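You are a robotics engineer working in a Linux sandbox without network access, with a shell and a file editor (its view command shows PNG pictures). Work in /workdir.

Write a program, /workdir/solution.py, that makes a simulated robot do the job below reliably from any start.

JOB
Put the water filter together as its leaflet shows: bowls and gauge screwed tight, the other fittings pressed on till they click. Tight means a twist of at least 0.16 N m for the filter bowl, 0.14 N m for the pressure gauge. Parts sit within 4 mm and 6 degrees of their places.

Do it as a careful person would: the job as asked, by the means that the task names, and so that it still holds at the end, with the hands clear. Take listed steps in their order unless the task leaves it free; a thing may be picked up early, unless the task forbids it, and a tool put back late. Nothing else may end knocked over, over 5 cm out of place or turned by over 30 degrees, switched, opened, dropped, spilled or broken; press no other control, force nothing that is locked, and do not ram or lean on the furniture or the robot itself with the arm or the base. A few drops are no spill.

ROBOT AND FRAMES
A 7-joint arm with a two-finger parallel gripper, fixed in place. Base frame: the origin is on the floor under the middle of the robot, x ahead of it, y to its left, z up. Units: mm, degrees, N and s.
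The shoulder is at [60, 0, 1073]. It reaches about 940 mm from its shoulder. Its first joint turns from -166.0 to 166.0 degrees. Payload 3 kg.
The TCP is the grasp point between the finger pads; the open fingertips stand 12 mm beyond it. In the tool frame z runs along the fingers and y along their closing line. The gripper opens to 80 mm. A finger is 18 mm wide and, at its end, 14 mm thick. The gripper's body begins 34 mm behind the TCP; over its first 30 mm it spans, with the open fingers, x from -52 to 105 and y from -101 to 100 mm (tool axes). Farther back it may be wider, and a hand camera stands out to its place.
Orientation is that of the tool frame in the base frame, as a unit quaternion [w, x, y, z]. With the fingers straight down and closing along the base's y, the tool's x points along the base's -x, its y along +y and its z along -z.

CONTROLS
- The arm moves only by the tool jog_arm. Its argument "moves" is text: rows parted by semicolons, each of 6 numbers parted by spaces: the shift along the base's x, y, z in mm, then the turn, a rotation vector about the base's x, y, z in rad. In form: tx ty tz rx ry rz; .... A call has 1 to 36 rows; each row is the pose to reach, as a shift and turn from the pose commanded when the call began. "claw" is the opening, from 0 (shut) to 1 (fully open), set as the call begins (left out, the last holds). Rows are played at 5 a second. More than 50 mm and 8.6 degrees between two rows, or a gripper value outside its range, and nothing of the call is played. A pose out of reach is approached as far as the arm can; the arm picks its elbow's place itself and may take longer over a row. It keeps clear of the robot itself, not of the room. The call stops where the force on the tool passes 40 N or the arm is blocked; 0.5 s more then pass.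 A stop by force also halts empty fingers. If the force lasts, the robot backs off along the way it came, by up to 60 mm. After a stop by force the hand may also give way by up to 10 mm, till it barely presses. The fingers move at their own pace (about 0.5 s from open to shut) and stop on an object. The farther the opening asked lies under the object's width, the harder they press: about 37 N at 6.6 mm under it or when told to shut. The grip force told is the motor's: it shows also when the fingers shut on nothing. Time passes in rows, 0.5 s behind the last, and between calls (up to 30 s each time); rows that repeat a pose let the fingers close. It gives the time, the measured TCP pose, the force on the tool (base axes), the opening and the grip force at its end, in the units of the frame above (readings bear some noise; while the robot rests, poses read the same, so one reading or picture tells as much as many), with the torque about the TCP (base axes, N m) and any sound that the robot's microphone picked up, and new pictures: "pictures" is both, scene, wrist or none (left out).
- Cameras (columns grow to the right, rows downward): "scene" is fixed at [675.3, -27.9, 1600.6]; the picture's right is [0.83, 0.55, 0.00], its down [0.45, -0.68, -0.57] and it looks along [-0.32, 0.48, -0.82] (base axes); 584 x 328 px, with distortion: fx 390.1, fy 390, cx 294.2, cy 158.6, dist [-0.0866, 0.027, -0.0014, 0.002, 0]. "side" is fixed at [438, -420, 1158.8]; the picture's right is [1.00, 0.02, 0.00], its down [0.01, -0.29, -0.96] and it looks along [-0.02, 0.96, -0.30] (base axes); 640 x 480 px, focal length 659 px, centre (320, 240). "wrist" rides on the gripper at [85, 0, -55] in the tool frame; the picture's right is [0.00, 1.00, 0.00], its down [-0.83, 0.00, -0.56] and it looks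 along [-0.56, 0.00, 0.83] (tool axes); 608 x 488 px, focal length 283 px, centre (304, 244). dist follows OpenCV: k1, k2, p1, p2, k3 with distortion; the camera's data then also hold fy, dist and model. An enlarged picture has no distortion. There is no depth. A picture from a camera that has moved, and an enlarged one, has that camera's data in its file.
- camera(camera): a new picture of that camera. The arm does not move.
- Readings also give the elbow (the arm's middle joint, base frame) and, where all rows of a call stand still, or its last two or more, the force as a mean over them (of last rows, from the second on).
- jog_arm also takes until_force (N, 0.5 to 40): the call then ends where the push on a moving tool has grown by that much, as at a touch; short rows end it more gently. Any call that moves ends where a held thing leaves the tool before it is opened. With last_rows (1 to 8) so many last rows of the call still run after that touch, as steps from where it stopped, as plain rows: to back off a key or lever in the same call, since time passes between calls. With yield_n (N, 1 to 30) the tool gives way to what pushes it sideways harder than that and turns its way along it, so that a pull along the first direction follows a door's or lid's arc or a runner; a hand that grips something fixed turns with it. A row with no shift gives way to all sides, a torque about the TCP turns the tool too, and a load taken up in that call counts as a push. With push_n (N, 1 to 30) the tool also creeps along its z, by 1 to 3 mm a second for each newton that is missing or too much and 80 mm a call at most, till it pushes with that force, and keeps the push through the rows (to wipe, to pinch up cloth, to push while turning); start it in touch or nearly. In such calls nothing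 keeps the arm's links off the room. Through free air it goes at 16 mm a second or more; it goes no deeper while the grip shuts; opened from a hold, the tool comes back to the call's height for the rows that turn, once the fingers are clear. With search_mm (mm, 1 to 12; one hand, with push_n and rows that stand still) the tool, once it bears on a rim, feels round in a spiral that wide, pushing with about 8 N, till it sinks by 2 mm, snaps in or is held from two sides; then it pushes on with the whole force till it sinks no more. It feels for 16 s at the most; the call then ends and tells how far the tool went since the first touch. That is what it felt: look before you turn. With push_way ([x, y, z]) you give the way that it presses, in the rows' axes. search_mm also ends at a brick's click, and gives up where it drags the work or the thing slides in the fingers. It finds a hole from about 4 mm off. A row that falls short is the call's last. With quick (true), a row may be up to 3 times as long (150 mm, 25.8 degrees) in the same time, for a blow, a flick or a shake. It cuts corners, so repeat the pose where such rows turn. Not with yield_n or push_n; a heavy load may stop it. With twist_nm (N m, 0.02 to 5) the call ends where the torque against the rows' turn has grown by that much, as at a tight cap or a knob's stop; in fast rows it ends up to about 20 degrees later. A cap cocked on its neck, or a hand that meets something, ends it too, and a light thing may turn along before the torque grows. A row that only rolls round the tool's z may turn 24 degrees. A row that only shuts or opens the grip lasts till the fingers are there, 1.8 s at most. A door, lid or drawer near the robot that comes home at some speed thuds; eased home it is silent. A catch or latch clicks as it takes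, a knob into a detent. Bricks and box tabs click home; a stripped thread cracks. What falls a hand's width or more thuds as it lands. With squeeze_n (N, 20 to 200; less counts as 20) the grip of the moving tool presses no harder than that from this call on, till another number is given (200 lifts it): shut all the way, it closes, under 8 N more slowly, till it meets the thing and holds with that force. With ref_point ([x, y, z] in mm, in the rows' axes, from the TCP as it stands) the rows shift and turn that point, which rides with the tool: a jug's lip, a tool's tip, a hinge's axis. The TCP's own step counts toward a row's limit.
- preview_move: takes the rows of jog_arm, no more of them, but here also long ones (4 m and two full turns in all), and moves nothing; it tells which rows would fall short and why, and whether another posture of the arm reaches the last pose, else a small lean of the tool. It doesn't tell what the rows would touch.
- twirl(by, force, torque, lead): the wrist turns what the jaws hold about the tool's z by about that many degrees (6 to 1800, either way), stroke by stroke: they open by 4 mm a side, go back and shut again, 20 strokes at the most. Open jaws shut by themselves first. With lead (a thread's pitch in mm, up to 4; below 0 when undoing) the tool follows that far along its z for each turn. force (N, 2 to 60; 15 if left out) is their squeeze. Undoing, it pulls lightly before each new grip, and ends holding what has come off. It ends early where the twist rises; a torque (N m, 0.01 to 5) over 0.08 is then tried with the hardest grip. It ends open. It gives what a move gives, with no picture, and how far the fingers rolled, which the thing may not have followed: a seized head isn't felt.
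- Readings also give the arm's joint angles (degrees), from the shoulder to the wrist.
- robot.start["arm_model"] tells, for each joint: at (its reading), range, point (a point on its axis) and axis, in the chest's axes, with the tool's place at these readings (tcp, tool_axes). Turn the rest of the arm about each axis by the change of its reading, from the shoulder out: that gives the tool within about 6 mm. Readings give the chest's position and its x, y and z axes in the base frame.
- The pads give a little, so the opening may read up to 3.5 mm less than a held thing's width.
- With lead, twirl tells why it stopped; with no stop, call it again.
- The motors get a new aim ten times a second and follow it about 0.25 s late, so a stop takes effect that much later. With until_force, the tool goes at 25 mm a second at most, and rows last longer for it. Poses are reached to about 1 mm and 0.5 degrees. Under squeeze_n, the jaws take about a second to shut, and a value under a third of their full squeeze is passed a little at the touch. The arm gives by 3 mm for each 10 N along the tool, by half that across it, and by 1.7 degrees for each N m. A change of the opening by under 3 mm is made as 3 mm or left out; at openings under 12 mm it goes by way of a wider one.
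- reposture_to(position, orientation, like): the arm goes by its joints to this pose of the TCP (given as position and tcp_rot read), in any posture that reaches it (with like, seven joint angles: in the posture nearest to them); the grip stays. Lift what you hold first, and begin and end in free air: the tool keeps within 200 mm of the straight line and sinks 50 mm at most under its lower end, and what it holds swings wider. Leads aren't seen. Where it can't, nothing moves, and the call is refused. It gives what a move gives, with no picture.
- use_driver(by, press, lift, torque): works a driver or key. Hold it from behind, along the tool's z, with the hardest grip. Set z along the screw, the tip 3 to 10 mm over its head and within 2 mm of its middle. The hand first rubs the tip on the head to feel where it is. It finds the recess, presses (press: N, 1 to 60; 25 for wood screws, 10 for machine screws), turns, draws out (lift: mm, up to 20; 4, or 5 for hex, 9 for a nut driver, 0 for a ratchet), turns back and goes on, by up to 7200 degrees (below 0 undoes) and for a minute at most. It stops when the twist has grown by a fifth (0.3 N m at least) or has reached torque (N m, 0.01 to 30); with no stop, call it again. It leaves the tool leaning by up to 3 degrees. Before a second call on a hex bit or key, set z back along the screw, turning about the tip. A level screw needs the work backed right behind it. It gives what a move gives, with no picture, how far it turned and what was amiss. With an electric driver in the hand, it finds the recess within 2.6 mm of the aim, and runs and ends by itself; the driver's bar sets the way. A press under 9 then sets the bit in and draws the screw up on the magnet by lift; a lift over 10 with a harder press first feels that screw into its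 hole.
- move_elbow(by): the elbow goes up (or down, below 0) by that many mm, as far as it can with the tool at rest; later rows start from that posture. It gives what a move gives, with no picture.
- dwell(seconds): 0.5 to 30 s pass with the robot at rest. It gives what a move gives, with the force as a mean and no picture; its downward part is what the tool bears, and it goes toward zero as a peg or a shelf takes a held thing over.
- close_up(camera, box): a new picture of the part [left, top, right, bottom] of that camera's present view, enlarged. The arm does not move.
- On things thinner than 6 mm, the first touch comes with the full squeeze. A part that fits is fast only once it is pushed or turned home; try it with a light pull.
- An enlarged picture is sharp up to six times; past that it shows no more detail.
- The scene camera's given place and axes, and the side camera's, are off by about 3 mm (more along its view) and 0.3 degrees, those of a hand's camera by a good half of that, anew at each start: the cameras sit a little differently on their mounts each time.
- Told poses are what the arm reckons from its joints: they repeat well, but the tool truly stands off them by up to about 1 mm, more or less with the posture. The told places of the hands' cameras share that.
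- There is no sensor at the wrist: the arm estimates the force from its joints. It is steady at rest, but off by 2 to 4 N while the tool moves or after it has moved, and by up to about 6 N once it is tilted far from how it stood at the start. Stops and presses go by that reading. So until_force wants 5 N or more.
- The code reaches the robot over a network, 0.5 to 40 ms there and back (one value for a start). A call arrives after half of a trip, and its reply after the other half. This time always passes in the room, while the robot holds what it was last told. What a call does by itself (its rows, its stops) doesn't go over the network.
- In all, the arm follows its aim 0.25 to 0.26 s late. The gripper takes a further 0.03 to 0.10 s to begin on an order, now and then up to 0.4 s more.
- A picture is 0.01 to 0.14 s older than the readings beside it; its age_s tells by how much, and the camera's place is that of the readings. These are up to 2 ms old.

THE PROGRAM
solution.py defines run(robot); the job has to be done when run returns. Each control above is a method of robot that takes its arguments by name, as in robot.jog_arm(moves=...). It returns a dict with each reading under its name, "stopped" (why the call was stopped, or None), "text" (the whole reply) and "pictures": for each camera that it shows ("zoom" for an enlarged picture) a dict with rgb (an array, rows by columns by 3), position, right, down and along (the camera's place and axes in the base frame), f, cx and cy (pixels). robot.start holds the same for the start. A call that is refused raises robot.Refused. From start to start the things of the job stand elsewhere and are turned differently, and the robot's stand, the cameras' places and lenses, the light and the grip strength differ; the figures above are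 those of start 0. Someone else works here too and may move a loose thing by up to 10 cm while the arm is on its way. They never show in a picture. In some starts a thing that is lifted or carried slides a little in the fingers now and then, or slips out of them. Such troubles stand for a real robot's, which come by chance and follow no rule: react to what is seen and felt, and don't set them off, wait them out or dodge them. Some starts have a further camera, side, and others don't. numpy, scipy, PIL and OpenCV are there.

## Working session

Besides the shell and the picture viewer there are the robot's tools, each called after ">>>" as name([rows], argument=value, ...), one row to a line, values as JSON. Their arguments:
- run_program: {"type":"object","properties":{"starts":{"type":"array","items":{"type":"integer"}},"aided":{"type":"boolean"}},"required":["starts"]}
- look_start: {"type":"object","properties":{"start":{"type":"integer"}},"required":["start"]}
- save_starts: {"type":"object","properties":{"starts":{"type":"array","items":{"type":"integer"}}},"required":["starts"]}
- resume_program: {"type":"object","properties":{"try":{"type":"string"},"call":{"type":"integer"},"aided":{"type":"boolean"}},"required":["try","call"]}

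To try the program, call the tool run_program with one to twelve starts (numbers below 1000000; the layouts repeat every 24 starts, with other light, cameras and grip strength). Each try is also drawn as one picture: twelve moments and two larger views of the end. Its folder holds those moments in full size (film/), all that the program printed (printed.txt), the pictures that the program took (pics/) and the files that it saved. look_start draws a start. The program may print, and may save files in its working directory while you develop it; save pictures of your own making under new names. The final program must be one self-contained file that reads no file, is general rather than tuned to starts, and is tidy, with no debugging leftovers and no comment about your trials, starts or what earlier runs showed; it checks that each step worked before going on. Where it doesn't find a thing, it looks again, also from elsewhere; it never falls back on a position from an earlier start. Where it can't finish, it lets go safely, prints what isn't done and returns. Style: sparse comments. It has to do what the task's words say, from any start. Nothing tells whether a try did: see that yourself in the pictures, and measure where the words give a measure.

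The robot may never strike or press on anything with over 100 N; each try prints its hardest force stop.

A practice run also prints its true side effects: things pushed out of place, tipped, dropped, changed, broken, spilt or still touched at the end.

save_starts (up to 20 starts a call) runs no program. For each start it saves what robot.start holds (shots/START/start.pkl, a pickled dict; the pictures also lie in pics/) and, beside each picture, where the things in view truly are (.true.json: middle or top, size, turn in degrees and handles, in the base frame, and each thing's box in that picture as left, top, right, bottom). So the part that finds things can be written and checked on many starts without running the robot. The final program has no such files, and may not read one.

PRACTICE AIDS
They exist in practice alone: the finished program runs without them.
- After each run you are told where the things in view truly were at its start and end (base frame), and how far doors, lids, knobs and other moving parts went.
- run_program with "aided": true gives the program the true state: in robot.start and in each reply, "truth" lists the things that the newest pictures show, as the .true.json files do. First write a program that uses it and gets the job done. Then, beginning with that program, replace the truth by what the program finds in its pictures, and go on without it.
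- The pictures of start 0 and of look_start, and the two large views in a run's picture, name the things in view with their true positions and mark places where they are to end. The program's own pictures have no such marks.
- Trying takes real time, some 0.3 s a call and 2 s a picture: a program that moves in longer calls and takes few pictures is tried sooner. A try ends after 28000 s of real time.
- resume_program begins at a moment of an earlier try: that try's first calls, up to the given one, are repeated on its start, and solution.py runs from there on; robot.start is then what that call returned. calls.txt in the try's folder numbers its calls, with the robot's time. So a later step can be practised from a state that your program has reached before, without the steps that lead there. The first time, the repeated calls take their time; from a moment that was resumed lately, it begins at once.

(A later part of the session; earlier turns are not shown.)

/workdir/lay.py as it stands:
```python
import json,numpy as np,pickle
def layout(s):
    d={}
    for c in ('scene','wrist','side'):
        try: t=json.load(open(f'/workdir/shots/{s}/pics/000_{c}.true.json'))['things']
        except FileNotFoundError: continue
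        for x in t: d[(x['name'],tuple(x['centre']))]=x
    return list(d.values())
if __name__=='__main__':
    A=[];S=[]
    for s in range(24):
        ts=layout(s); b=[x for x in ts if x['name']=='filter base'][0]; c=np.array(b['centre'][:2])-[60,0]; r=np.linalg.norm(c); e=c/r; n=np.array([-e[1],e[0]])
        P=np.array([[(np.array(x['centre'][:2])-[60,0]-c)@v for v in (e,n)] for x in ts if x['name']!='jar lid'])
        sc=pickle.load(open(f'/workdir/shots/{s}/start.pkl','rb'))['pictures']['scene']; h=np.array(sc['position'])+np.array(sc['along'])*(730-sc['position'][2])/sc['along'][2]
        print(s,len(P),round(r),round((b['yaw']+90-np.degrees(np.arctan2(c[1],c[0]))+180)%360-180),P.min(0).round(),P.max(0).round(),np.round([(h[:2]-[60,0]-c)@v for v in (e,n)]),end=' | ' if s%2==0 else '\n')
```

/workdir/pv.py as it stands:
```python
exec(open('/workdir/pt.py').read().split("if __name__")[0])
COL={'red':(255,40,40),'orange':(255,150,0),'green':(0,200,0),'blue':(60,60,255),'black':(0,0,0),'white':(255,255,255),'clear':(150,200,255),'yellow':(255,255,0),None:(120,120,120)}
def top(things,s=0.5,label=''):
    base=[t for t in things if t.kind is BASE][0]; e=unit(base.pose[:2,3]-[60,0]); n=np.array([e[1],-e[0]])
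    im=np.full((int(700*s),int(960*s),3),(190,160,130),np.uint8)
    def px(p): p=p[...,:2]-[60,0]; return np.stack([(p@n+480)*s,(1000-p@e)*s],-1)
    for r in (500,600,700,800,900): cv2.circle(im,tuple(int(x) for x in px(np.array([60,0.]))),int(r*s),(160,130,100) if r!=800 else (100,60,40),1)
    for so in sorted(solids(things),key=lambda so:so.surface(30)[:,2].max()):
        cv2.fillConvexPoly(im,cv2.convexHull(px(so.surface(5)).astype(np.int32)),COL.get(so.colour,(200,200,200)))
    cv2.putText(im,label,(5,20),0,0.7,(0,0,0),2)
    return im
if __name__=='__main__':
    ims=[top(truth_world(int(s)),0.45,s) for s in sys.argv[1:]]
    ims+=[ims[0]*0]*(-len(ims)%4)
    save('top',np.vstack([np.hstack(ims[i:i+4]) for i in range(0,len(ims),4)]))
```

```bash
cd /workdir && cat prog/c_vision.py
```

```text
# ---------------------------------------------------------------- vision

# Bounds on log(red/green), log(blue/green) and the brightest channel.
COLOURS = {
    "red": ((0.66, 2.5), (-0.42, 0.2), (30, 999)),
    "orange": ((0.4, 0.72), (-1.0, -0.44), (65, 999)),
    "yellow": ((0.0, 0.36), (-2.5, -0.7), (80, 999)),
    "green": ((-2.0, -0.35), (-1.0, -0.15), (25, 999)),
    "blue": ((-1.2, -0.17), (0.24, 1.3), (30, 999)),
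    "black": ((-0.12, 0.12), (-0.1, 0.2), (1, 95)),
    "white": ((-0.08, 0.09), (-0.12, 0.08), (125, 999)),
    "steel": ((-0.1, 0.1), (-0.1, 0.14), (55, 999)),
    "clear": ((-0.25, 0.11), (-0.1, 0.3), (50, 999)),
    "pad": ((-0.15, 0.15), (-0.15, 0.2), (1, 100)),
    "dark": ((-3, 3), (-3, 3), (1, 45)),
    "mirror": ((-3, 3), (-3, 3), (1, 999)),
}
RESTING = (30, 30, 0.05, 0.02, 0.02, 30)


def shades(rgb):
    logs = np.log(rgb + 4)
    return np.stack([logs[..., 0] - logs[..., 1], logs[..., 2] - logs[..., 1], 0.4 * logs.max(-1)], -1)


def limits(colour):
    red, blue, bright = COLOURS[colour]
    return np.array([red, blue, 0.4 * np.log(np.add(bright, 4))], np.float32).T


def likeness(shade, bounds):
    beyond = np.maximum(bounds[..., 0, :] - shade, shade - bounds[..., 1, :]).max(-1)
    return np.clip(1 - beyond / 0.1, 0, 1)


class View:
    """A picture, with its camera and the fingers that stand in it."""

    def __init__(self, picture, tool, opening, offset, gain):
        self.rgb = cv2.GaussianBlur(np.asarray(picture["rgb"], np.float32) * np.float32(gain), (0, 0), 0.6)
        self.axes = np.array([picture["right"], picture["down"], picture["along"]], float)
        self.eye = np.array(picture["position"], float) + tool[:3, :3] @ offset
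        self.f, self.centre = picture["f"], np.array([picture["cx"], picture["cy"]]) - 0.5
        self.size = np.array(self.rgb.shape[1::-1])
        self.tool = tool
        self.fingers = [Solid(tool @ s.frame, s.half + 1.5) for s in fingers(opening)]

    def project(self, points):
        local = (points - self.eye) @ self.axes.T
        depth = np.maximum(local[..., 2], 1)
        return self.centre + self.f * local[..., :2] / depth[..., None], depth

    def rays(self, pixels):
        return unit((pixels - self.centre) / self.f @ self.axes[:2] + self.axes[2])

    def within(self, pixels):
        return ((pixels > 3) & (pixels < self.size - 4)).all(-1)

    def sample(self, pixels):
        flat = np.clip(pixels, -1, self.size).astype(np.float32).reshape(-1, 2)
        rows = np.resize(flat, (len(flat) // 1000 + 1, 1000, 2))
        rgb = cv2.remap(self.rgb, rows, None, cv2.INTER_LINEAR, borderMode=cv2.BORDER_REPLICATE)
        return rgb.reshape(-1, 3)[:len(flat)].reshape(pixels.shape[:-1] + (3,))


def outline(solids, edges, poses, eye, n):
    """Points on the outline as seen from the eye, their outward ways, lengths and colours."""
    eye = apply(inv(poses), eye[None])
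    steps = (np.arange(n) + 0.5) / n * 2 - 1
    pieces = []
    for solid in solids:
        if not (solid.colour and solid.is_round):
            continue
        radius, _, half = solid.half
        axis, middle = solid.frame[:3, 2], solid.frame[:3, 3]
        height = ((eye - middle) @ axis)[..., None]
        aside = eye - middle - height * axis + 1e-6 * solid.frame[:3, 0]
        front = unit(aside)
        side = np.cross(axis, front)
        limb = np.arccos(np.minimum(1, radius / norm(aside, axis=-1, keepdims=True)))
        for end in (-1, 1):
            out = np.cos(limb) * front + end * np.sin(limb) * side
            if half > 1:
                pieces.append((middle + radius * out + half * steps[:, None] * axis, axis, out,
                               2 * half / n * (limb > 0), solid.colour))
            if solid.rims:
                facing = end * height > half
                arc = np.where(facing, np.pi - limb, limb)
                around = arc * steps[:, None] + np.pi * facing
                out = np.cos(around) * front + np.sin(around) * side
                along = np.cross(axis, out)
                point = middle + radius * out + end * half * axis
                away = radius * out + end * half * axis
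                pieces.append((point, along, away, 2 * arc * radius / n, solid.colour))
    for start, end, out, colour in edges:
        pieces.append(((start + end) / 2 + steps[:, None] * (end - start) / 2, unit(end - start), out,
                       norm(end - start) / n, colour))
    points, along, out, length = (
        np.concatenate([np.broadcast_to(piece[k], (len(poses), n, 3)) for piece in pieces], 1) for k in range(4))
    across = np.cross(along, unit(points - eye))
    length = length[..., 0] * norm(across, axis=-1)
    across = unit(across) * np.sign((across * out).sum(-1, keepdims=True))
    colours = np.repeat([piece[4] for piece in pieces], n)
    return apply(poses, points), across @ poses[:, :3, :3].transpose(0, 2, 1), length, colours


def bounds_of(colours):
    names, index = np.unique(colours, return_inverse=True)
    return np.array([limits(name) for name in names])[index]


def agreement(view, points, outward, bounds, slack):
    """How well each point lies between the thing's colour and another, from 0 to 1."""
    inner, outer = (shades(view.sample(view.project(points + side * slack * outward)[0])) for side in (-1, 1))
    contrast = np.minimum(1, norm(inner - outer, axis=-1) / 0.16)
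    return likeness(inner, bounds) * contrast * (1 - 0.35 * likeness(outer, bounds))


def seen_outline(kind, T, view, others, n=20):
    """The part of the outline that nothing hides and that has no like colour behind it."""
    points, outward, length, colours = outline(kind.solids, kind.edges, T[None], view.eye, n)
    points, outward, length = points[0], outward[0], length[0]
    pixels, depth = view.project(points)
    seen = view.within(pixels) & (length > 1e-3)
    beside = points + outward * np.maximum(0.8, 1.5 * depth / view.f)[:, None] - view.eye
    rays = np.stack([points - view.eye, beside])
    own = [solid.moved(T) for solid in kind.solids]
    for solid in own + others:
        middle = solid.frame[:3, 3] - view.eye
        if norm(np.cross(unit(beside), middle), axis=1).min() < norm(solid.half) + 3:
            entry = solid.entry(view.eye, rays)
            seen &= entry[0] > 1 - 1.2 / depth
            if solid not in own:
                seen &= entry[1] > 1
            seen &= (entry[1] == np.inf) | (colours != solid.colour)
    return points[seen], outward[seen], length[seen], colours[seen]


def find_edges(view, points, outward, colours, reach):
    """For each point the plane through the eye and the nearest fitting edge, and its weight."""
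    pixels, depth = view.project(points)
    rays = unit(points - view.eye)
    along = unit(view.project(points + 0.1 * np.cross(rays, outward))[0] - pixels)
    normal = along[:, ::-1] * [1, -1]
    normal *= np.sign((normal * (view.project(points + 0.1 * outward)[0] - pixels)).sum(1, keepdims=True))
    spread = np.maximum(reach * view.f / depth, 1.5)[:, None]
    span = int(min(1.6 * spread.max(), 60)) + 4
    steps = np.arange(-span, span + 1)
    profile = view.sample(pixels[:, None] + steps[:, None] * normal[:, None])
    like = likeness(shades(profile), bounds_of(colours)[:, None])
    change = norm(profile[:, 3:-1] - profile[:, 1:-3], axis=-1) / (profile[:, 2:-2].max(-1) + 40)
    slope = norm(profile[:, 3:-1] - profile[:, 1:-3], axis=-1)
    merit = np.minimum(change, 0.15 + 0.2 * change) * (0.1 + like[:, :-4]) * (1 - 0.6 * like[:, 4:])
    merit[:, 1:-1] *= (slope[:, 1:-1] >= slope[:, :-2]) & (slope[:, 1:-1] >= slope[:, 2:])
    merit *= np.exp(-(steps[2:-2] / spread) ** 2)
    best = merit[:, 1:-1].argmax(1) + 1
    rows = np.arange(len(best))
    before, at, after = (slope[rows, best + k] for k in (-1, 0, 1))
    offset = steps[best + 2] + np.clip(0.5 * (after - before) / (2 * at - before - after + 1e-6), -0.5, 0.5)
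    found = pixels + offset[:, None] * normal
    planes = unit(np.cross(view.rays(found), view.rays(found + along)))
    return planes, np.minimum(1, merit[rows, best] / 0.1)


def fit(kind, T, views, others, reach, spread=RESTING, frame=None):
    """Moves the pose onto the edges in the views, by about `spread` (mm, degrees) in `frame`."""
    if frame is None:
        frame = shift(*Thing(kind, T).middle)
    stiffness = np.diag(1 / (np.array(spread) * np.repeat([1, np.pi / 180], 3)) ** 2)
    local, move = inv(frame) @ T, np.zeros(6)
    for scale in (1, 0.6, 0.3, 0.15):
        data = []
        for view in views:
            points, outward, length, colours = seen_outline(kind, T, view, others + view.fingers)
            if len(points):
                planes, weight = find_edges(view, points, outward, colours, reach * scale)
                pixel = view.project(points)[1] / view.f
                data.append((apply(inv(T), points), planes @ frame[:3, :3], planes @ (view.eye - frame[:3, 3]),
                             pixel, weight * np.minimum(1, length / pixel / 3)))
        if not data:
            break
        points, planes, level, pixel, weight = map(np.concatenate, zip(*data))
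        for _ in range(4):
            arms = apply(pose(rotation(move[3:]), np.zeros(3)) @ local, points)
            miss = level - ((arms + move[:3]) * planes).sum(1)
            J = np.hstack([planes, np.cross(arms, planes)])
            trust = weight / (1 + (miss / np.maximum(0.6 * pixel, reach * scale / 3)) ** 2) / (0.8 * pixel) ** 2
            move += np.linalg.solve(J.T * trust @ J + stiffness, J.T @ (trust * miss) - stiffness @ move)
        T = frame @ pose(rotation(move[3:]), move[:3]) @ local
    return T


def judge(kind, T, views, others):
    """How well the views bear the pose out (0 to 1), and the length and the share of outline that they show."""
    good = total = share = 0.0
    for view in views:
        points, outward, length, colours = seen_outline(kind, T, view, others + view.fingers)
        if len(points):
            slack = np.maximum(1.2, 1.6 * view.project(points)[1] / view.f)[:, None]
            good += length @ agreement(view, points, outward, bounds_of(colours), slack)
            total += length.sum()
            share += length.sum() / outline(kind.solids, kind.edges, T[None], view.eye, 4)[2].sum()
    return good / (total + 10), total, share


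def guesses(kind, rest, view, others, around):
    """Likely poses of a thing that rests this way, with a rough score for each."""
    key = kind.marks[0].moved(rest)
    anchor = key.frame[:3, 3]
    level = TABLE + anchor[2]
    pixel = max(view.eye[2] - level, 60) / view.f
    like = likeness(shades(view.rgb), limits(key.colour))
    near, wide = (cv2.GaussianBlur(like, (0, 0), min(30, k * key.half[0] / pixel)) for k in (0.6, 1.8))
    step = max(1, round(kind.slack / pixel))
    pixels = np.argwhere(near[::step, ::step] > 0.015)[:, ::-1] * step
    rays = view.rays(pixels)
    distance = (level - view.eye[2]) / np.minimum(rays[:, 2], -1e-3)
    spots = view.eye + rays * distance[:, None]
    free = norm(spots[:, :2] - around[0], axis=1) < around[1]
    for solid in others + view.fingers:
        if solid.colour != "clear":
            free[free] = solid.entry(view.eye, rays[free]) > distance[free] + 8
    count = 1 if kind.is_round and abs(rest[2, 2]) > 0.9 else kind.headings
    stands_out = (near - 0.8 * wide)[pixels[free, 1], pixels[free, 0]]
    spots = spots[free][np.argsort(-stands_out)[:max(1000, 30000 // count)]]
    turned = turn(Z, np.arange(count) * 360 / count) @ shift(*-anchor) @ rest
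    poses = (shift(*spots.T)[:, None] @ turned).reshape(-1, 4, 4)
    scores = np.zeros(len(poses))
    alive = np.arange(len(poses))
    for n, keep in ((2, 1500), (8, 300)):
        for batch in np.array_split(alive, len(alive) // 4000 + 1):
            if len(batch):
                points, outward, length, colours = outline(kind.marks, kind.edges, poses[batch], view.eye, n)
                good = agreement(view, points, outward, bounds_of(colours), kind.slack)
                shown = length * view.within(view.project(points)[0])
                scores[batch] = (good * shown).sum(1) / np.maximum(shown.sum(1), 0.6 * length.sum(1))
        alive = alive[np.argsort(-scores[alive])[:keep]]
    return poses[alive], scores[alive]


def overlaps(thing, others):
    """Whether the thing would stand inside another."""
    core = np.array([apply(s.frame, [(0, 0, -0.6 * s.half[2]), (0, 0, 0), (0, 0, 0.6 * s.half[2])])
                     for s in thing.solids[:2]]).reshape(-1, 3)
    grow = min(thing.kind.solids[0].half[0], 15) / 2
    return any((np.abs(apply(inv(s.frame), core)) < s.half * (0.8 if s.is_round else 1) + grow).all(1).any()
               for s in others)


def detect(kind, count, views, others, around):
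    """Up to `count` things of a kind that the views show within a circle, the surest first."""
    starts = []
    for rest in kind.rests:
        poses, scores = map(np.concatenate, zip(*(guesses(kind, rest, view, others, around) for view in views)))
        middles = apply(poses, kind.middle[None])[:, 0]
        for _ in range(count + 3):
            if scores.max(initial=0) > 0.2:
                best = scores.argmax()
                starts.append(poses[best])
                alike = np.trace(poses[:, :3, :3] @ poses[best, :3, :3].T, axis1=1, axis2=2) > 2.5
                scores[alike & (norm(middles - middles[best], axis=1) < 4 * kind.slack)] = 0
    rated = []
    for T in starts:
        T = fit(kind, T, views, others, 2 * kind.slack)
        score, length, _ = judge(kind, T, views, others)
        if score > kind.sure:
            rated.append(((score - 0.35) * length, Thing(kind, T)))
    found = []
    for _, thing in sorted(rated, key=lambda entry: -entry[0]):
        if len(found) < count and not overlaps(thing, others + [s for t in found for s in t.solids]):
            found.append(thing)
    return found


def neck_gain(views, base):
    """The gains that give the base's white necks their usual shade."""
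    spots = apply(base.pose, [(x + 15 * np.cos(a), BACK_ROW + 15 * np.sin(a), NECK)
                              for x in POSTS.values() for a in np.arange(12) * np.pi / 6])
    pixels = [view.project(spots)[0] for view in views]
    whites = np.concatenate([view.sample(p)[view.within(p)] for view, p in zip(views, pixels)])
    return np.array([190, 188, 180]) / np.percentile(whites, 60, axis=0)


def white_gain(view, opening):
    """The gains that make the fingers' white a neutral grey."""
    spots = [(8.7, side * (opening / 2 + 12), z) for side in (-1, 1) for z in np.arange(-3, 6)]
    return 165 / np.median(view.sample(view.project(apply(view.tool, spots))[0]), 0)


def camera_offset(view, opening):
    """How far the camera stands off its told place (tool axes), from the edges of the pads."""
    lines = [((8.7, 9.5, -5), (8.7, 9.5, 6), Y), ((-7, 8.2, -6.2), (7, 8.2, -6.2), Y),
             ((8.7, 1.5, 9.3), (8.7, 7, 9.3), Z), ((-8.7, 1.5, -6.2), (-8.7, 7, -6.2), -X)]
    edges = [((np.array(a) + Y * opening / 2) * mirror, (np.array(b) + Y * opening / 2) * mirror, out * mirror, "pad")
             for a, b, out in lines for mirror in ((1, 1, 1), (1, -1, 1))]
    pads = Kind("pads", [], edges=edges)
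    view.fingers = []
    T = view.tool
    for reach in (4, 1):
        T = fit(pads, T, [view], [], reach, (10, 10, 10, 0.01, 0.01, 0.01), T)
    return (inv(T) @ view.tool)[:3, 3], judge(pads, T, [view], [])[0]
```

```bash
cd /workdir && cat prog/d_arm.py prog/e_plan.py
```

```text
# ---------------------------------------------------------------- the arm

class Arm:
    """The arm's kinematics, for many postures (in rad) at once."""

    def __init__(self, start):
        model = start["arm_model"]
        self.at = np.radians(model["at"])
        self.low, self.high = np.radians(model["range"]).T + np.radians([[4], [-4]])
        self.low[3] = np.radians(38)
        self.axes = unit(np.array(model["axis"], float))
        self.points = np.array(model["point"], float) + start["chest position"]
        self.shoulder = self.points[1]
        self.tool = np.eye(4)
        self.tool = inv(self.forward(np.radians([start["joint angles"]]))[0][0]) @ tool_pose(start)

    def forward(self, q):
        """The tool's poses, and the joints' points and axes."""
        R, t = np.tile(np.eye(3), (len(q), 1, 1)), np.zeros((len(q), 3))
        points, axes = [], []
        for point, axis, change in zip(self.points, self.axes, (q - self.at).T[..., None, None]):
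            points.append(R @ point + t)
            axes.append(R @ axis)
            K = np.cross(np.eye(3), axis)
            R = R @ (np.eye(3) + np.sin(change) * K + (1 - np.cos(change)) * (K @ K))
            t = points[-1] - R @ point
        return pose(R, t) @ self.tool, np.stack(points, 1), np.stack(axes, 1)

    def postures(self, tools):
        """Elbow-up postures for these tool poses, and which of them get there."""
        wrist = tools[:, :3, 3] - 207 * tools[:, :3, 2] - self.shoulder
        q = np.tile(np.radians([0, 20, 0, 110, 0, 50, 0]), (len(tools), 1))
        q[:, 0] = np.arctan2(wrist[:, 1], wrist[:, 0])
        R = (inv(self.forward(q)[0]) @ tools)[:, :3, :3]
        middle = (self.low[6] + self.high[6]) / 2
        roll = np.arctan2(R[:, 1, 0] - R[:, 0, 1], R[:, 0, 0] + R[:, 1, 1])
        q[:, 6] = (roll - middle + np.pi) % (2 * np.pi) - np.pi + middle
        for _ in range(12):
            now, points, axes = self.forward(q)
            off = np.cross(now[:, :3, :3], tools[:, :3, :3], axis=1).sum(2) / 2
            miss = np.hstack([(tools[:, :3, 3] - now[:, :3, 3]) / 300, off])
            J = np.concatenate([np.cross(axes, now[:, None, :3, 3] - points) / 300, axes], 2)
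            J[:, 2] = 0
            move = (J @ np.linalg.solve(J.transpose(0, 2, 1) @ J + 1e-3 * np.eye(6), miss[..., None]))[..., 0]
            q = np.clip(q + move / np.maximum(1, 1.5 * np.abs(move).max(1, keepdims=True)), self.low, self.high)
        return q, norm(miss, axis=1) < 0.004

    def strain(self, q):
        """A cost for joints near their limits and for a wrist that is nearly straight."""
        room = np.degrees(np.minimum(q - self.low, self.high - q))
        return (2 * np.clip(1 - room / [20, 20, 20, 25, 20, 20, 25], 0, 1) ** 2).sum(1) + (
            np.clip(np.degrees(np.abs(q[:, 4])) / 45 - 1, 0, 2) ** 2)
# ---------------------------------------------------------------- planning

def skin(solids, step):
    points = np.concatenate([solid.surface(step) for solid in solids])
    for solid in solids:
        depth = solid.half * ([0.7, 0.7, 1] if solid.is_round else 1) - np.abs(apply(inv(solid.frame), points))
        points = points[depth.min(1) < 1]
    return points[np.unique(np.round(points / step * 2), axis=0, return_index=True)[1]]


FINGER_SKIN = skin(fingers(2), 7)
HAND_SKIN = np.concatenate([skin(HAND, 14), skin([post(55, -260, -165)], 28)])
LINK_SKIN = 70 * unit(np.array([(x, y, z) for x in (-1, 0, 1) for y in (-1, 0, 1) for z in (-1, 0)], float))
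GAP = 10
TILTS = np.arange(-12, 13) * 7.5


def finger_skin(opening):
    return FINGER_SKIN + np.sign(FINGER_SKIN) * Y * (np.asarray(opening)[..., None, None] / 2 - 1)


def cloud(poses, points):
    """Points under each of the poses, as x, y and z of shape (poses, points)."""
    poses = np.float32(poses)
    return np.moveaxis(poses[:, :3, :3] @ np.float32(points).swapaxes(-1, -2) + poses[:, :3, 3:], 1, 0)


class Relief:
    """The solids seen from above, grown by margins of 1.5, 3, 4.5, 7.5, 12 and 18 mm."""
    CELL = 1.5

    def __init__(self, solids):
        spans = np.array([s.frame[:2, 3] + np.outer((-1, 1), np.abs(s.frame[:2, :3]) @ s.half) for s in solids])
        self.corner = np.float32(spans.min((0, 1)) - 25)
        self.size = ((spans.max((0, 1)) + 25 - self.corner) / self.CELL).astype(int).tolist()
        top = np.zeros(self.size, np.float32)
        for solid, ((i, j), (k, m)) in zip(solids, ((spans - self.corner) / self.CELL).astype(int)):
            spots = self.corner + (np.moveaxis(np.mgrid[i:k + 1, j:m + 1], 0, -1) + 0.5) * self.CELL
            heights = 2000 - solid.entry(np.insert(spots, 2, 2000, -1), -Z)
            top[i:k + 1, j:m + 1] = np.maximum(top[i:k + 1, j:m + 1], heights)
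        self.layers = []
        for cells in (1, 1, 1, 2, 3, 4):
            disc = np.uint8(np.hypot(*np.ogrid[-cells:cells + 1, -cells:cells + 1]) < cells + 0.3)
            top = cv2.dilate(top, disc) + 0.6 * cells * self.CELL
            self.layers.append(top)

    def cells(self, points):
        i, j = (np.clip((points[k] - self.corner[k]) / self.CELL, 0, self.size[k] - 1).astype(np.int32) for k in (0, 1))
        return i * self.size[1] + j

    def margins(self, points):
        """How many of the margins each row of a cloud keeps."""
        cells, kept = self.cells(points), np.full(len(points[2]), len(self.layers))
        close = points[2] <= self.layers[-1].take(cells)
        rows, cells, heights = close.nonzero()[0], cells[close], points[2][close]
        for count, layer in reversed(list(enumerate(self.layers))):
            kept[rows[heights <= layer.take(cells)]] = count
        return kept

    def rise(self, points):
        """How far each row of a cloud has to rise to keep the widest margin."""
        return (np.maximum(self.layers[-1].take(self.cells(points)), TABLE) - points[2]).max(-1)


@dataclass(eq=False)
class Move:
    """A thing is taken at `source` and let go at `target`, to end at `rest`; `grasp` is the tool in its frame."""
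    thing: Thing
    seat: Seat
    goal: str
    rest: np.ndarray
    source: np.ndarray
    target: np.ndarray
    grasp: np.ndarray
    grip: Grip
    cost: float


class Planner:
    """Chooses how to take and place the things of one kind, coming from above."""

    def __init__(self, arm, kind, held=None):
        self.arm, self.kind, self.held = arm, kind, held
        series = [(grip, grip.frame @ turn(Y, TILTS) @ DOWN @ shift(z=-back), grip.cost + 0.5 * (back > 3))
                  for grip in kind.grips for back in ((3, 7) if grip.width < 45 else (3,))]
        if held:
            series.append((held.grip, held.grasp @ turn(Y, TILTS), 0))
        choices = [(grip, grasp, cost) for grip, grasps, cost in series for grasp in grasps]
        self.grips, self.grasps, self.prior = map(np.array, zip(*choices))
        self.widths = np.array([grip.width for grip in self.grips])

    def costs(self, poses, relief, among=True):
        """The cost of each grasp at each of a thing's equivalent poses, and the postures."""
        tools = poses[:, None] @ self.grasps
        lean, slope = angle(tools[..., :3, 2], -Z), np.abs(90 - angle(tools[..., :3, 1], Z))
        live = np.nonzero((lean < 92) & (slope < 20) & among)
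        cost, q = np.full(lean.shape, np.inf), np.zeros(lean.shape + (7,))
        q[live], reached = self.arm.postures(tools[live])
        own = Relief(Thing(self.kind, poses[0]).solids)
        for batch in np.array_split(np.transpose(live)[reached], reached.sum() // 200 + 1):
            batch = tuple(batch.T)
            cost[batch] = self.arm.strain(q[batch]) + self.crowding(
                tools[batch], self.widths[batch[1]] + GAP, q[batch], relief, own)
        return cost + (lean / 45) ** 2 + (slope / 10) ** 2, q

    def crowding(self, tools, openings, q, relief, own):
        tips, body = cloud(tools, finger_skin(openings)), cloud(tools, HAND_SKIN)
        joints = self.arm.forward(q)[1]
        links = np.concatenate([joints[:, 4:5] + share * (joints[:, 3:4] - joints[:, 4:5]) + LINK_SKIN
                                for share in (0, 0.2, 0.4)], 1)
        cost = (np.array([np.inf, 6, 2, 0.7, 0.2, 0, 0])[relief.margins(tips)]
                + np.array([np.inf, np.inf, np.inf, 3, 1, 0.3, 0])[relief.margins(body)]
                + np.array([np.inf, np.inf, 2, 0.5, 0, 0, 0])[own.margins(body)]
                + np.interp(body[2].min(1) - TABLE, (4, 15), (2, 0), left=np.inf))
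        free = (own.margins(tips) > 0) & (tips[2].min(1) > TABLE + 1.5) & (relief.rise(links.transpose(2, 0, 1)) < 0)
        return np.where(free, cost, np.inf)

    def options(self, T, relief, among=True):
        """For each grasp of the thing at T its least cost, and the equivalent pose that has it."""
        poses = T @ self.kind.symmetries
        cost = self.costs(poses, relief, among)[0]
        return cost.min(0), poses[cost.argmin(0)]

    def ease(self, T, relief):
        """The cost of the best grasp of the thing at T."""
        cost = (self.options(T, relief, self.prior < 0.1)[0] + self.prior).min()
        return cost if cost < 2 else (self.options(T, relief)[0] + self.prior).min()

    def askew(self, cost, poses):
        """The options when a squat thing may also be left leaning a little, to right itself."""
        index = np.arange(len(cost))
        steps = np.arange(-2, 3)[:, None]
        other = index + steps * (np.abs(index % len(TILTS) + steps - len(TILTS) // 2) <= len(TILTS) // 2)
        total = cost[other] + 0.5 * np.abs(steps)
        other = other[total.argmin(0), index]
        return total.min(0), poses[other] @ self.grasps[other] @ inv(self.grasps)

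    def move(self, thing, seat, goal, relief, stops=(), straight=True):
        """The first move of the cheapest way to the goal, straight or by some of the stops (name, pose)."""
        if self.held:
            take, sources = np.full(len(self.grasps), np.inf), np.broadcast_to(thing.pose, self.grasps.shape)
            take[-len(TILTS) // 2] = 0
        else:
            take, sources = self.options(thing.pose, relief)
        exact = np.array([grip.exact for grip in self.grips])
        finish, targets = self.options(goal, relief, exact & (bool(stops) | (take < np.inf)))
        finish += (angle((targets @ self.grasps)[:, :3, 2], -Z) / 35) ** 2
        ways = [(finish if straight else finish + np.inf, targets, ("seat", goal))]
        if stops:
            leave = [self.options(T, relief) for _, T in stops]
            arrive = [self.askew(*option) if name == "table" and self.kind.is_squat else option
                      for (name, _), option in zip(stops, leave)]
            leave_cost, arrive_cost = (np.array([cost for cost, _ in side]) for side in (leave, arrive))
            onward = finish if straight else np.minimum(finish, 20)
            for _ in range(3):
                through = arrive_cost + (leave_cost + self.prior + onward).min(1, keepdims=True) + 3
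                onward = np.minimum(onward, through.min(0))
            ways += zip(through, (poses for _, poses in arrive), stops)
        total = take + self.prior + np.array([way[0] for way in ways])
        way, k = np.unravel_index(total.argmin(), total.shape)
        return Move(thing, seat, *ways[way][2], sources[k], ways[way][1][k], self.grasps[k], self.grips[k],
                    total[way, k])

    def stroke(self, T, depth, relief):
        """The best grasp for screwing the thing at T down: cost, first tool pose, degrees and width."""
        step = 7.5
        poses = T @ turn(Z, -np.arange(48) * step)
        steep = angle(self.grasps[:, :3, 2], -Z) < 50
        (high, q), (low, _) = (self.costs(shift(z=z) @ poses, relief, steep) for z in (0, -depth))
        cost = worst = np.maximum(high, low) + self.prior
        best = (np.inf, None, 0, 0)
        for n in range(1, 17):
            wraps = np.abs(np.roll(q[..., 6], -n, 0) - np.roll(q[..., 6], 1 - n, 0)) > 1
            worst = np.maximum(worst, np.where(wraps, np.inf, np.roll(cost, -n, 0)))
            first, k = np.unravel_index(worst.argmin(), worst.shape)
            total = worst[first, k] + 20 / n
            if total < best[0]:
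                best = (total, poses[first] @ self.grasps[k], n * step, self.widths[k])
        return best
```

```bash
cd /workdir && cat prog/f_hand.py prog/g_world.py dev/survey.py build.sh
```

```text
# ---------------------------------------------------------------- moving and looking

class Trouble(Exception):
    """Something went otherwise than planned."""


def paced(path, mm, degrees):
    """Poses along a path, no farther apart than that."""
    path = np.array(path)
    far, turned = apart(path[1:], path[:-1])
    along = np.r_[0, np.cumsum(np.maximum(far / mm, turned / degrees) + 1e-6)]
    marks = np.linspace(0, along[-1], int(along[-1] + 1.99))[1:]
    return list(pose(Slerp(along, Rotation.from_matrix(path[:, :3, :3]))(marks).as_matrix(),
                     np.stack([np.interp(marks, along, path[:, k, 3]) for k in range(3)], 1)))


class Hand:
    def __init__(self, robot):
        self.robot, self.reading, self.arm = robot, robot.start, Arm(robot.start)
        self.offset, self.gain, self.heard = np.zeros(3), np.ones(3), ""

    @property
    def pose(self):
        return tool_pose(self.reading)

    @property
    def width(self):
        return self.reading["width"]

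    def call(self, control, **arguments):
        try:
            self.reading = {**self.reading, **getattr(self.robot, control)(**arguments)}
        except self.robot.Refused as refusal:
            raise Trouble(f"refused: {refusal}") from None
        self.heard += "".join(line for line in self.reading["text"].splitlines() if "heard" in line)
        return self.reading["stopped"]

    def play(self, poses, **options):
        """Goes through the poses, one a row. Tells whether a touch or twist that was asked for ended it."""
        for first in range(0, len(poses), 24):
            now, rows = self.pose, np.array(poses[first:first + 24])
            moves = np.hstack([rows[:, :3, 3] - now[:3, 3], rotvec(rows[:, :3, :3] @ now[:3, :3].T)])
            stopped = self.call("jog_arm", moves="; ".join(" ".join(f"{v:.4f}" for v in row) for row in moves),
                                **options)
            if stopped and "asked" in stopped:
                return True
            if stopped:
                raise Trouble(stopped)
            far, turned = apart(self.pose, rows[-1])
            if (far > 8 or turned > 4) and "push_n" not in options:
                raise Trouble("the arm fell short")
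        return False

    def go(self, goal, mm=35, degrees=7, **options):
        return self.play(paced([self.pose, goal], mm, degrees) + [goal], **options)

    def stay(self, rows, **options):
        self.play([self.pose] * rows, **options)

    def open(self, opening):
        self.stay(3, claw=min(opening, 80) / 80)

    def close(self, squeeze):
        self.stay(6, claw=0, squeeze_n=squeeze)

    def push(self, force, rows=8, **options):
        self.stay(rows, push_n=force, push_way=[0, 0, -1], **options)

    def skin(self, load=()):
        return np.concatenate([HAND_SKIN, finger_skin(self.width), np.reshape(load, (-1, 3))])

    def travel(self, goal, relief, load=(), floor=40):
        """Goes up, over the relief and `floor` mm over the table, and down to the goal."""
        posture = self.arm.postures(goal[None])[0][0]
        now = np.radians(self.reading["joint angles"])
        path = self.arm.forward(np.linspace(now, posture, int(np.abs(posture - now).max() / 0.02) + 2))[0]
        path[0], path[-1] = self.pose, goal
        points = cloud(path, self.skin(load))
        rise = np.maximum(relief.rise(points) + 10, TABLE + floor - points[2].min(1))
        level = maximum_filter1d(path[:, 2, 3] + np.maximum(rise, 0), 7)
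        path[:, 2, 3] = np.minimum(np.maximum.accumulate(level), np.maximum.accumulate(level[::-1])[::-1])
        self.play(paced([self.pose, path[0]], 30, 7) + [path[0]] + paced(path, 40, 7)
                  + paced([path[-1], goal], 35, 7) + [goal] * 2)

    def look(self, box=None):
        self.stay(2, pictures="none" if box else "wrist")
        if box:
            self.call("close_up", camera="wrist", box=box)
        picture = self.reading["pictures"]["zoom" if box else "wrist"]
        return View(picture, self.pose, self.width, self.offset, self.gain)

    def calibrate(self):
        """Takes the camera's colour cast and its true place from the open fingers."""
        self.open(80)
        view = self.look([114, 250, 494, 488])
        gain = white_gain(view, self.width)
        view.rgb *= gain
        offset, score = camera_offset(view, self.width)
        self.gain = self.gain * gain
        if score > 0.5:
            self.offset = self.offset + offset
        return score > 0.5
# ---------------------------------------------------------------- what stands where

def assembly(seats):
    """The base's shape with these seats filled."""
    return replace(BASE, details=BASE.details + [s.moved(seat.place) for seat in seats for s in seat.kind.solids])


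class World:
    """The things as last seen, and the seats that are done."""

    def __init__(self, arm):
        self.arm, self.things, self.done = arm, [], []
        self.base = self.ground = None

    def of(self, *kinds):
        return [thing for thing in self.things if thing.kind in kinds]

    def wanted(self, kind):
        return kind.count - len(self.of(kind)) - sum(seat.kind is kind for seat in self.done)

    def solids(self, but=()):
        return [solid for thing in self.things if thing not in but for solid in thing.solids]

    def relief(self, but=(), more=()):
        return Relief([block((0, 0, 0), (1, 1, 1)), *self.solids(but), *more])

    def start_of(self, seat):
        return self.base.pose @ seat.place @ shift(z=seat.thread)

    def finish(self, thing):
        self.things.remove(thing)
        self.done.append(thing.seat)
        self.base.kind = assembly(self.done)

    def search(self, kind, views, around):
        if self.wanted(kind) > 0:
            found = detect(kind, self.wanted(kind), views, self.solids(self.of(HOLDER) * (kind is SPOUT)), around)
            self.things += found
            if kind is SPOUT and found and found[0].pose[2, 2] > 0.9:
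                self.things = [thing for thing in self.things if thing.kind is not HOLDER]
                self.things.append(Thing(HOLDER, found[0].pose @ inv(SPOUT.rests[0])))

    def free_spots(self, thing):
        """A few spots on the table with room around them, in easy reach."""
        low, high = self.ground.min((0, 1)), self.ground.max((0, 1))
        spots = np.mgrid[low[0]:high[0]:15, low[1]:high[1]:15].reshape(2, -1).T
        spots = spots[[cv2.pointPolygonTest(self.ground, tuple(spot), True) > 10 for spot in spots]]
        points = np.concatenate([s.surface(15) for s in self.solids([thing, self.base])
                                 + Thing(assembly(SEATS), self.base.pose).solids])
        tall = np.clip((points[:, 2] - TABLE - 30) * 0.4, 0, 30)
        room = np.array([(norm(points[:, :2] - spot, axis=1) - tall).min() for spot in spots])
        merit = np.minimum(room, 80) - 0.25 * np.maximum(0, np.abs(norm(spots - self.arm.shoulder[:2], axis=1) - 600) - 70)
        chosen = []
        for _ in range(2):
            chosen.append(spots[merit.argmax()])
            merit[norm(spots - chosen[-1], axis=1) < 90] = -np.inf
        return chosen

    def stops(self, thing, seat, relief):
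        """Poses in which a thing may be left on its way: on the table, or loosely on its stub."""
        kind = thing.kind
        rests = kind.rests[1:] if kind is SPOUT else [rest for rest in kind.rests if rest[2, 2] > -0.9]
        stops = [("table", shift(*spot, TABLE) @ turn(Z, way) @ shift(*-apply(rest, kind.middle)[:2]) @ rest)
                 for spot in self.free_spots(thing) for rest in rests
                 for way in range(0, 1 if kind.is_round and rest[2, 2] > 0.9 else 360, 30)]
        if kind is SPOUT and seat in self.open_seats():
            stops += [("stub", self.start_of(seat) @ shift(z=2) @ turn(Z, way)) for way in range(0, 360, 15)]
        points = skin(kind.solids, 8)
        return [(name, T) for name, T in stops
                if relief.margins(cloud(shift(z=[24 * (name == "stub")]) @ T, points))[0] > 3]

    def open_seats(self):
        """The seats of the leaflet's present step that may be filled next."""
        step = next(([seat for seat in step if seat not in self.done] for step in STEPS
                     if not set(step) <= set(self.done)), [])
        return [seat for seat in step if seat.kind.count == 1 or seat is step[0]]

    def route(self, thing, seat, straight=True, held=None):
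        planner, relief = Planner(self.arm, thing.kind, held), self.relief([thing])
        move = planner.move(thing, seat, self.start_of(seat), relief, straight=straight)
        if move.cost > 5.5 and (held or planner.ease(thing.pose, relief) < np.inf):
            move = planner.move(thing, seat, self.start_of(seat), relief, self.stops(thing, seat, relief), straight)
        return move

    def set_aside(self, thing):
        seat = next(seat for seat in SEATS if seat.kind is thing.kind and seat not in self.done)
        return self.route(thing, seat, straight=False)

    def unblock(self, things):
        """A move that takes a part out of the way of one of these, if there is any."""
        moves = []
        for thing in things:
            planner = Planner(self.arm, thing.kind)
            near = [other for other in self.of(*PARTS) if other is not thing and norm(other.middle - thing.middle) < 250]
            if planner.ease(thing.pose, self.relief([thing, *near])) < np.inf:
                moves += [(min(planner.ease(thing.pose, self.relief([thing, other])), 20)
                           + norm(other.middle - thing.middle) / 100, other) for other in near]
        for _, other in sorted(moves, key=lambda entry: entry[0]):
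            move = self.set_aside(other)
            if move.cost < np.inf:
                return move
        return None

    def shut_in_by(self, move):
        """The loose parts that would be hard to take once this move's seat is filled."""
        loose = self.of(*PARTS)
        now, then = self.relief(loose), self.relief(loose, Thing(move.thing.kind, move.target).solids)
        for thing in loose:
            if thing is not move.thing and norm(thing.middle[:2] - move.target[:2, 3]) < 330:
                planner = Planner(self.arm, thing.kind)
                cost = planner.ease(thing.pose, then)
                if cost > 4 and cost > planner.ease(thing.pose, now) + 1:
                    yield thing

    def next_move(self):
        due = [(thing, seat) for seat in self.open_seats() for thing in self.of(seat.kind)]
        moves = []
        for thing, seat in sorted(due, key=lambda pair: -pair[0].pose[2, 2]):
            moves.append(self.route(thing, seat))
            if moves[-1].cost < 1.5:
                break
        move = min(moves, key=lambda move: move.cost)
        if move.cost == np.inf:
            return self.unblock([thing for thing, _ in due])
        if move.goal == "seat" and not move.thing.kind.is_squat:
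            for thing in self.shut_in_by(move):
                early = self.set_aside(thing)
                early = early if early.cost < np.inf else self.unblock([thing])
                if early:
                    return early
        return move
import pickle
def overhead(hand, spot, height=460):
    R = turn(Z, heading(spot - hand.arm.shoulder[:2]) + 165) @ turn(Y, 34) @ DOWN
    return shift(*spot, TABLE + height) @ R @ shift(-85, 0, 55)
def run(robot):
    hand = Hand(robot); w = World()
    ok = hand.calibrate()
    sc = robot.start["pictures"]["scene"]; p, a = np.array(sc["position"]), np.array(sc["along"])
    spot = (p + a * (TABLE - p[2]) / a[2])[:2]
    S = hand.arm.shoulder[:2]
    spot = S + unit(spot - S) * np.clip(norm(spot - S), 450, 620)
    hand.travel(overhead(hand, spot), w.relief(), floor=300)
    views = [hand.look()]
    w.search(BASE, views, (S, 1100), None)
    c = w.base.pose[:2, 3]; e = unit(c - S); n = np.array([-e[1], e[0]])
    for r, t in ((-70, 230), (-70, -190), (-130, 10)):
        spot = c + r * e + t * n
        spot = S + unit(spot - S) * np.clip(norm(spot - S), 450, 680)
        hand.travel(overhead(hand, spot), w.relief(), floor=300)
        views.append(hand.look())
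    w.base.pose = fit(BASE, w.base.pose, views, [], 5)
    for k in [LEAFLET, *LIDS, *PARTS]:
        w.search(k, views, (c, 900 if k is LEAFLET else 520), k.rests[:2 if k in (BOWL, ELBOW) else 1])
    pickle.dump(dict(things=[(t.kind.name, t.kind.marks[0].colour, t.pose) for t in w.things], views=[(dict(rgb=np.uint8(np.clip(v.rgb,0,255)),eye=v.eye,axes=v.axes,f=v.f,centre=v.centre,tool=v.tool)) for v in views]), open("world.pkl", "wb"))
    print(ok, np.round(hand.offset, 1), len(w.of(LEAFLET)), [k.name for k in PARTS if len(w.of(k)) < k.count], hand.reading["joint angles"][2], hand.reading["time"])
#!/bin/bash
# build.sh [dev files...]: concatenates prog/*.py (and dev files) into solution.py
cd /workdir
python3 - "$@" <<'PY'
import sys,glob
parts=[open(f).read().strip('\n') for f in sorted(glob.glob('prog/*.py'))+sys.argv[1:]]
open('solution.py','w').write('\n\n\n'.join(parts)+'\n')
PY
python3 -m py_compile solution.py
```

View /workdir/start0/pics/000_scene.png

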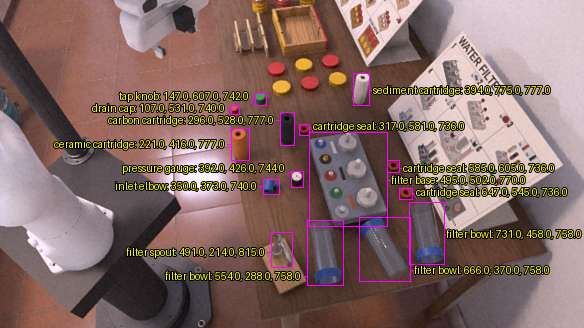

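```bash
cd /workdir && cat ps.py inc.py wv.py pv2.py; ls runs | tail -20; ls src; cat runs/018_start37/printed.txt | head; head -30 runs/018_start37/calls.txt | cut -c1-250
```

```text
exec(open('/workdir/wv.py').read().split("if __name__")[0])
arm=Arm(L('shots/0/start.pkl'))
def world_of(s):
    w=World(arm); w.things=[Thing(kind_of(n,c),T) for n,c,T in L(f'tmp/worlds/{s}.pkl')]; w.base=w.of(BASE)[0]
    w.ground=cv2.convexHull(np.float32([t.pose[:2,3] if t.kind is LEAFLET else t.middle[:2] for t in w.things]))
    return w
def lean(T): return int(angle(-T[:3,2],Z))
SH={SEAL:'s',SEDIMENT:'W',CARBON:'K',CERAMIC:'O',BOWL:'B',GAUGE:'G',KNOB:'kn',CAP:'cap',ELBOW:'E',SPOUT:'sp'}
def simulate(w,stop=None):
    out=[]
    for it in range(40):
        if not w.open_seats(): return ' '.join(out)+f' OK{it}'
        m=w.next_move()
        if m is None: return ' '.join(out)+' STUCK '+str([s.kind.name for s in w.open_seats()])
        o=SH.get(m.thing.kind,'BASE')+{'seat':'','table':'>t','stub':'>p'}[m.goal]
        if m.cost>3 or m.goal!='seat': o+=f'{m.cost:.0f}({lean(m.source@m.grasp)},{lean(m.target@m.grasp)})'
        m.thing.pose=m.rest; m.thing.seat=m.seat if m.goal!='table' else None
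        if m.goal=='seat':
            if m.seat.turns:
                r=Planner(arm,m.thing.kind).stroke(m.thing.pose,m.seat.thread,w.relief([m.thing]))
                if r[0]>3: o+=f'/{r[0]:.0f}:{r[2]:.0f}'
            w.finish(m.thing)
        out.append(o)
    return ' '.join(out)+' LOOP'
if __name__=='__main__':
  for s in map(int,sys.argv[1:]):
    t0=time.time(); o=simulate(world_of(s)); print(s,f'{time.time()-t0:.0f}s',o,flush=True)
def include(f): exec(open('/workdir/'+f).read().rsplit('\nif __name__',1)[0],globals())
exec(open('/workdir/vt.py').read().replace('[a-c]','[a-g]'))
KINDS=[BASE,LEAFLET,HOLDER,*LIDS,*PARTS]
def kind_of(n,c): return [k for k in KINDS if k.name==n and (n!='jar lid' or k.marks[0].colour==c)][0]
def mkview(d,opening=80):
    v=View.__new__(View); v.__dict__.update(d); v.p={'rgb':d['rgb']}; v.rgb=np.float32(d['rgb']); v.size=np.array(v.rgb.shape[1::-1])
    v.fingers=[Solid(v.tool@s.frame,s.half+1.5) for s in fingers(d.get('opening',opening))]; return v
def load_world(f):
    d=L(f); return [Thing(kind_of(n,c),T) for n,c,T in d['things']],[mkview(v) for v in d['views']]
from lay import layout
def survey_views(s):
    if s<36: return [V(f'runs/010_start{s}/s{k}.pkl') for k in range(3)]
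    return load_world(glob.glob(f'runs/01[78]_start{s}/world.pkl')[0])[1]
def true_base(s):
    x=[x for x in layout(s%24) if x['name']=='filter base'][0]; return true_poses(x)[0]
if __name__=='__main__':
    th,vs=load_world(sys.argv[1]); ims=[draw(v,th,1) for v in vs]
    save('w',np.vstack([np.hstack(ims[:2]),np.hstack(ims[2:4])]))
exec(open('inc.py').read()); include('ps.py')
src=open('pv.py').read(); exec(src[src.index('COL='):src.index('if __name__==')])
def solids(things): return [s for t in things for s in t.solids]
def why(P,T,relief):
    poses=T@P.kind.symmetries
    tools=(poses[:,None]@P.grasps).reshape(-1,4,4); op=np.tile(P.widths+GAP,len(poses))
    lean, slope = angle(tools[:, :3, 2], -Z), np.abs(90 - angle(tools[:, :3, 1], Z))
    ok=(lean<92)&(slope<20); tools,op,lean=tools[ok],op[ok],lean[ok]
    q,ok=arm.postures(tools); n0=len(ok); tools,op,q,lean=tools[ok],op[ok],q[ok],lean[ok]
    if not len(q): return 'no ik'
    own=Relief(Thing(P.kind,poses[0]).solids)
    tips, body = cloud(tools, finger_skin(op)), cloud(tools, HAND_SKIN)
    joints = arm.forward(q)[1]
    links = np.concatenate([joints[:, 4:5] + share * (joints[:, 3:4] - joints[:, 4:5]) + LINK_SKIN for share in (0, 0.2, 0.4)], 1).transpose(2,0,1)
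    T=dict(tipT=tips[2].min(1)>TABLE+1.5,bodyT=body[2].min(1)>TABLE+4,ownT=own.margins(tips)>0,ownB=own.margins(body)>1,links=relief.rise(links)<0,tips=relief.margins(tips)>0,body=relief.margins(body)>2)
    a=np.ones(len(q),bool); o=f'ik {len(q)}/{n0} lean {lean.min():.0f}-{lean.max():.0f} '
    for k,v in T.items(): a&=v; o+=f'{k} {a.sum()} '
    return o
if __name__=='__main__':
    ims=[]
    for s in map(int,sys.argv[1:]):
        w=world_of(s); ims.append(top(w.things,0.6,str(s)))
        for t in w.of(BOWL):
            P=Planner(arm,BOWL); r=[round(norm(apply(t.pose,(0,0,z))[:2]-[60,0])) for z in (0,132)]
            if max(r)>800: print(s,r,'%.1f %.1f'%(P.ease(t.pose,w.relief([t])),P.ease(t.pose,w.relief(w.of(*PARTS)))),why(P,t.pose,w.relief(w.of(*PARTS))))
    save('top',np.hstack(ims))
010_start34
010_start35
011_start27
012_start27
013_start27
014_start27
015_start27
016_start32
017_start36
018_start37
018_start38
018_start39
018_start40
018_start41
018_start42
018_start43
018_start44
018_start45
018_start46
018_start47
devlib.py
e1.py
e10.py
e2.py
e3.py
e4.py
e5.py
e6.py
e7.py
e8.py
e9.py
kin.py
True [ 0.8 -1.1 -0.7] 1 [] -12.5 23.9
1 1.1 s jog_arm
2 2.1 s jog_arm
3 2.1 s close_up
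4 7.5 s jog_arm
5 10.6 s jog_arm
6 11.5 s jog_arm
7 15.0 s jog_arm
8 16.0 s jog_arm
9 19.3 s jog_arm
10 20.2 s jog_arm
11 23.0 s jog_arm
12 23.9 s jog_arm
```

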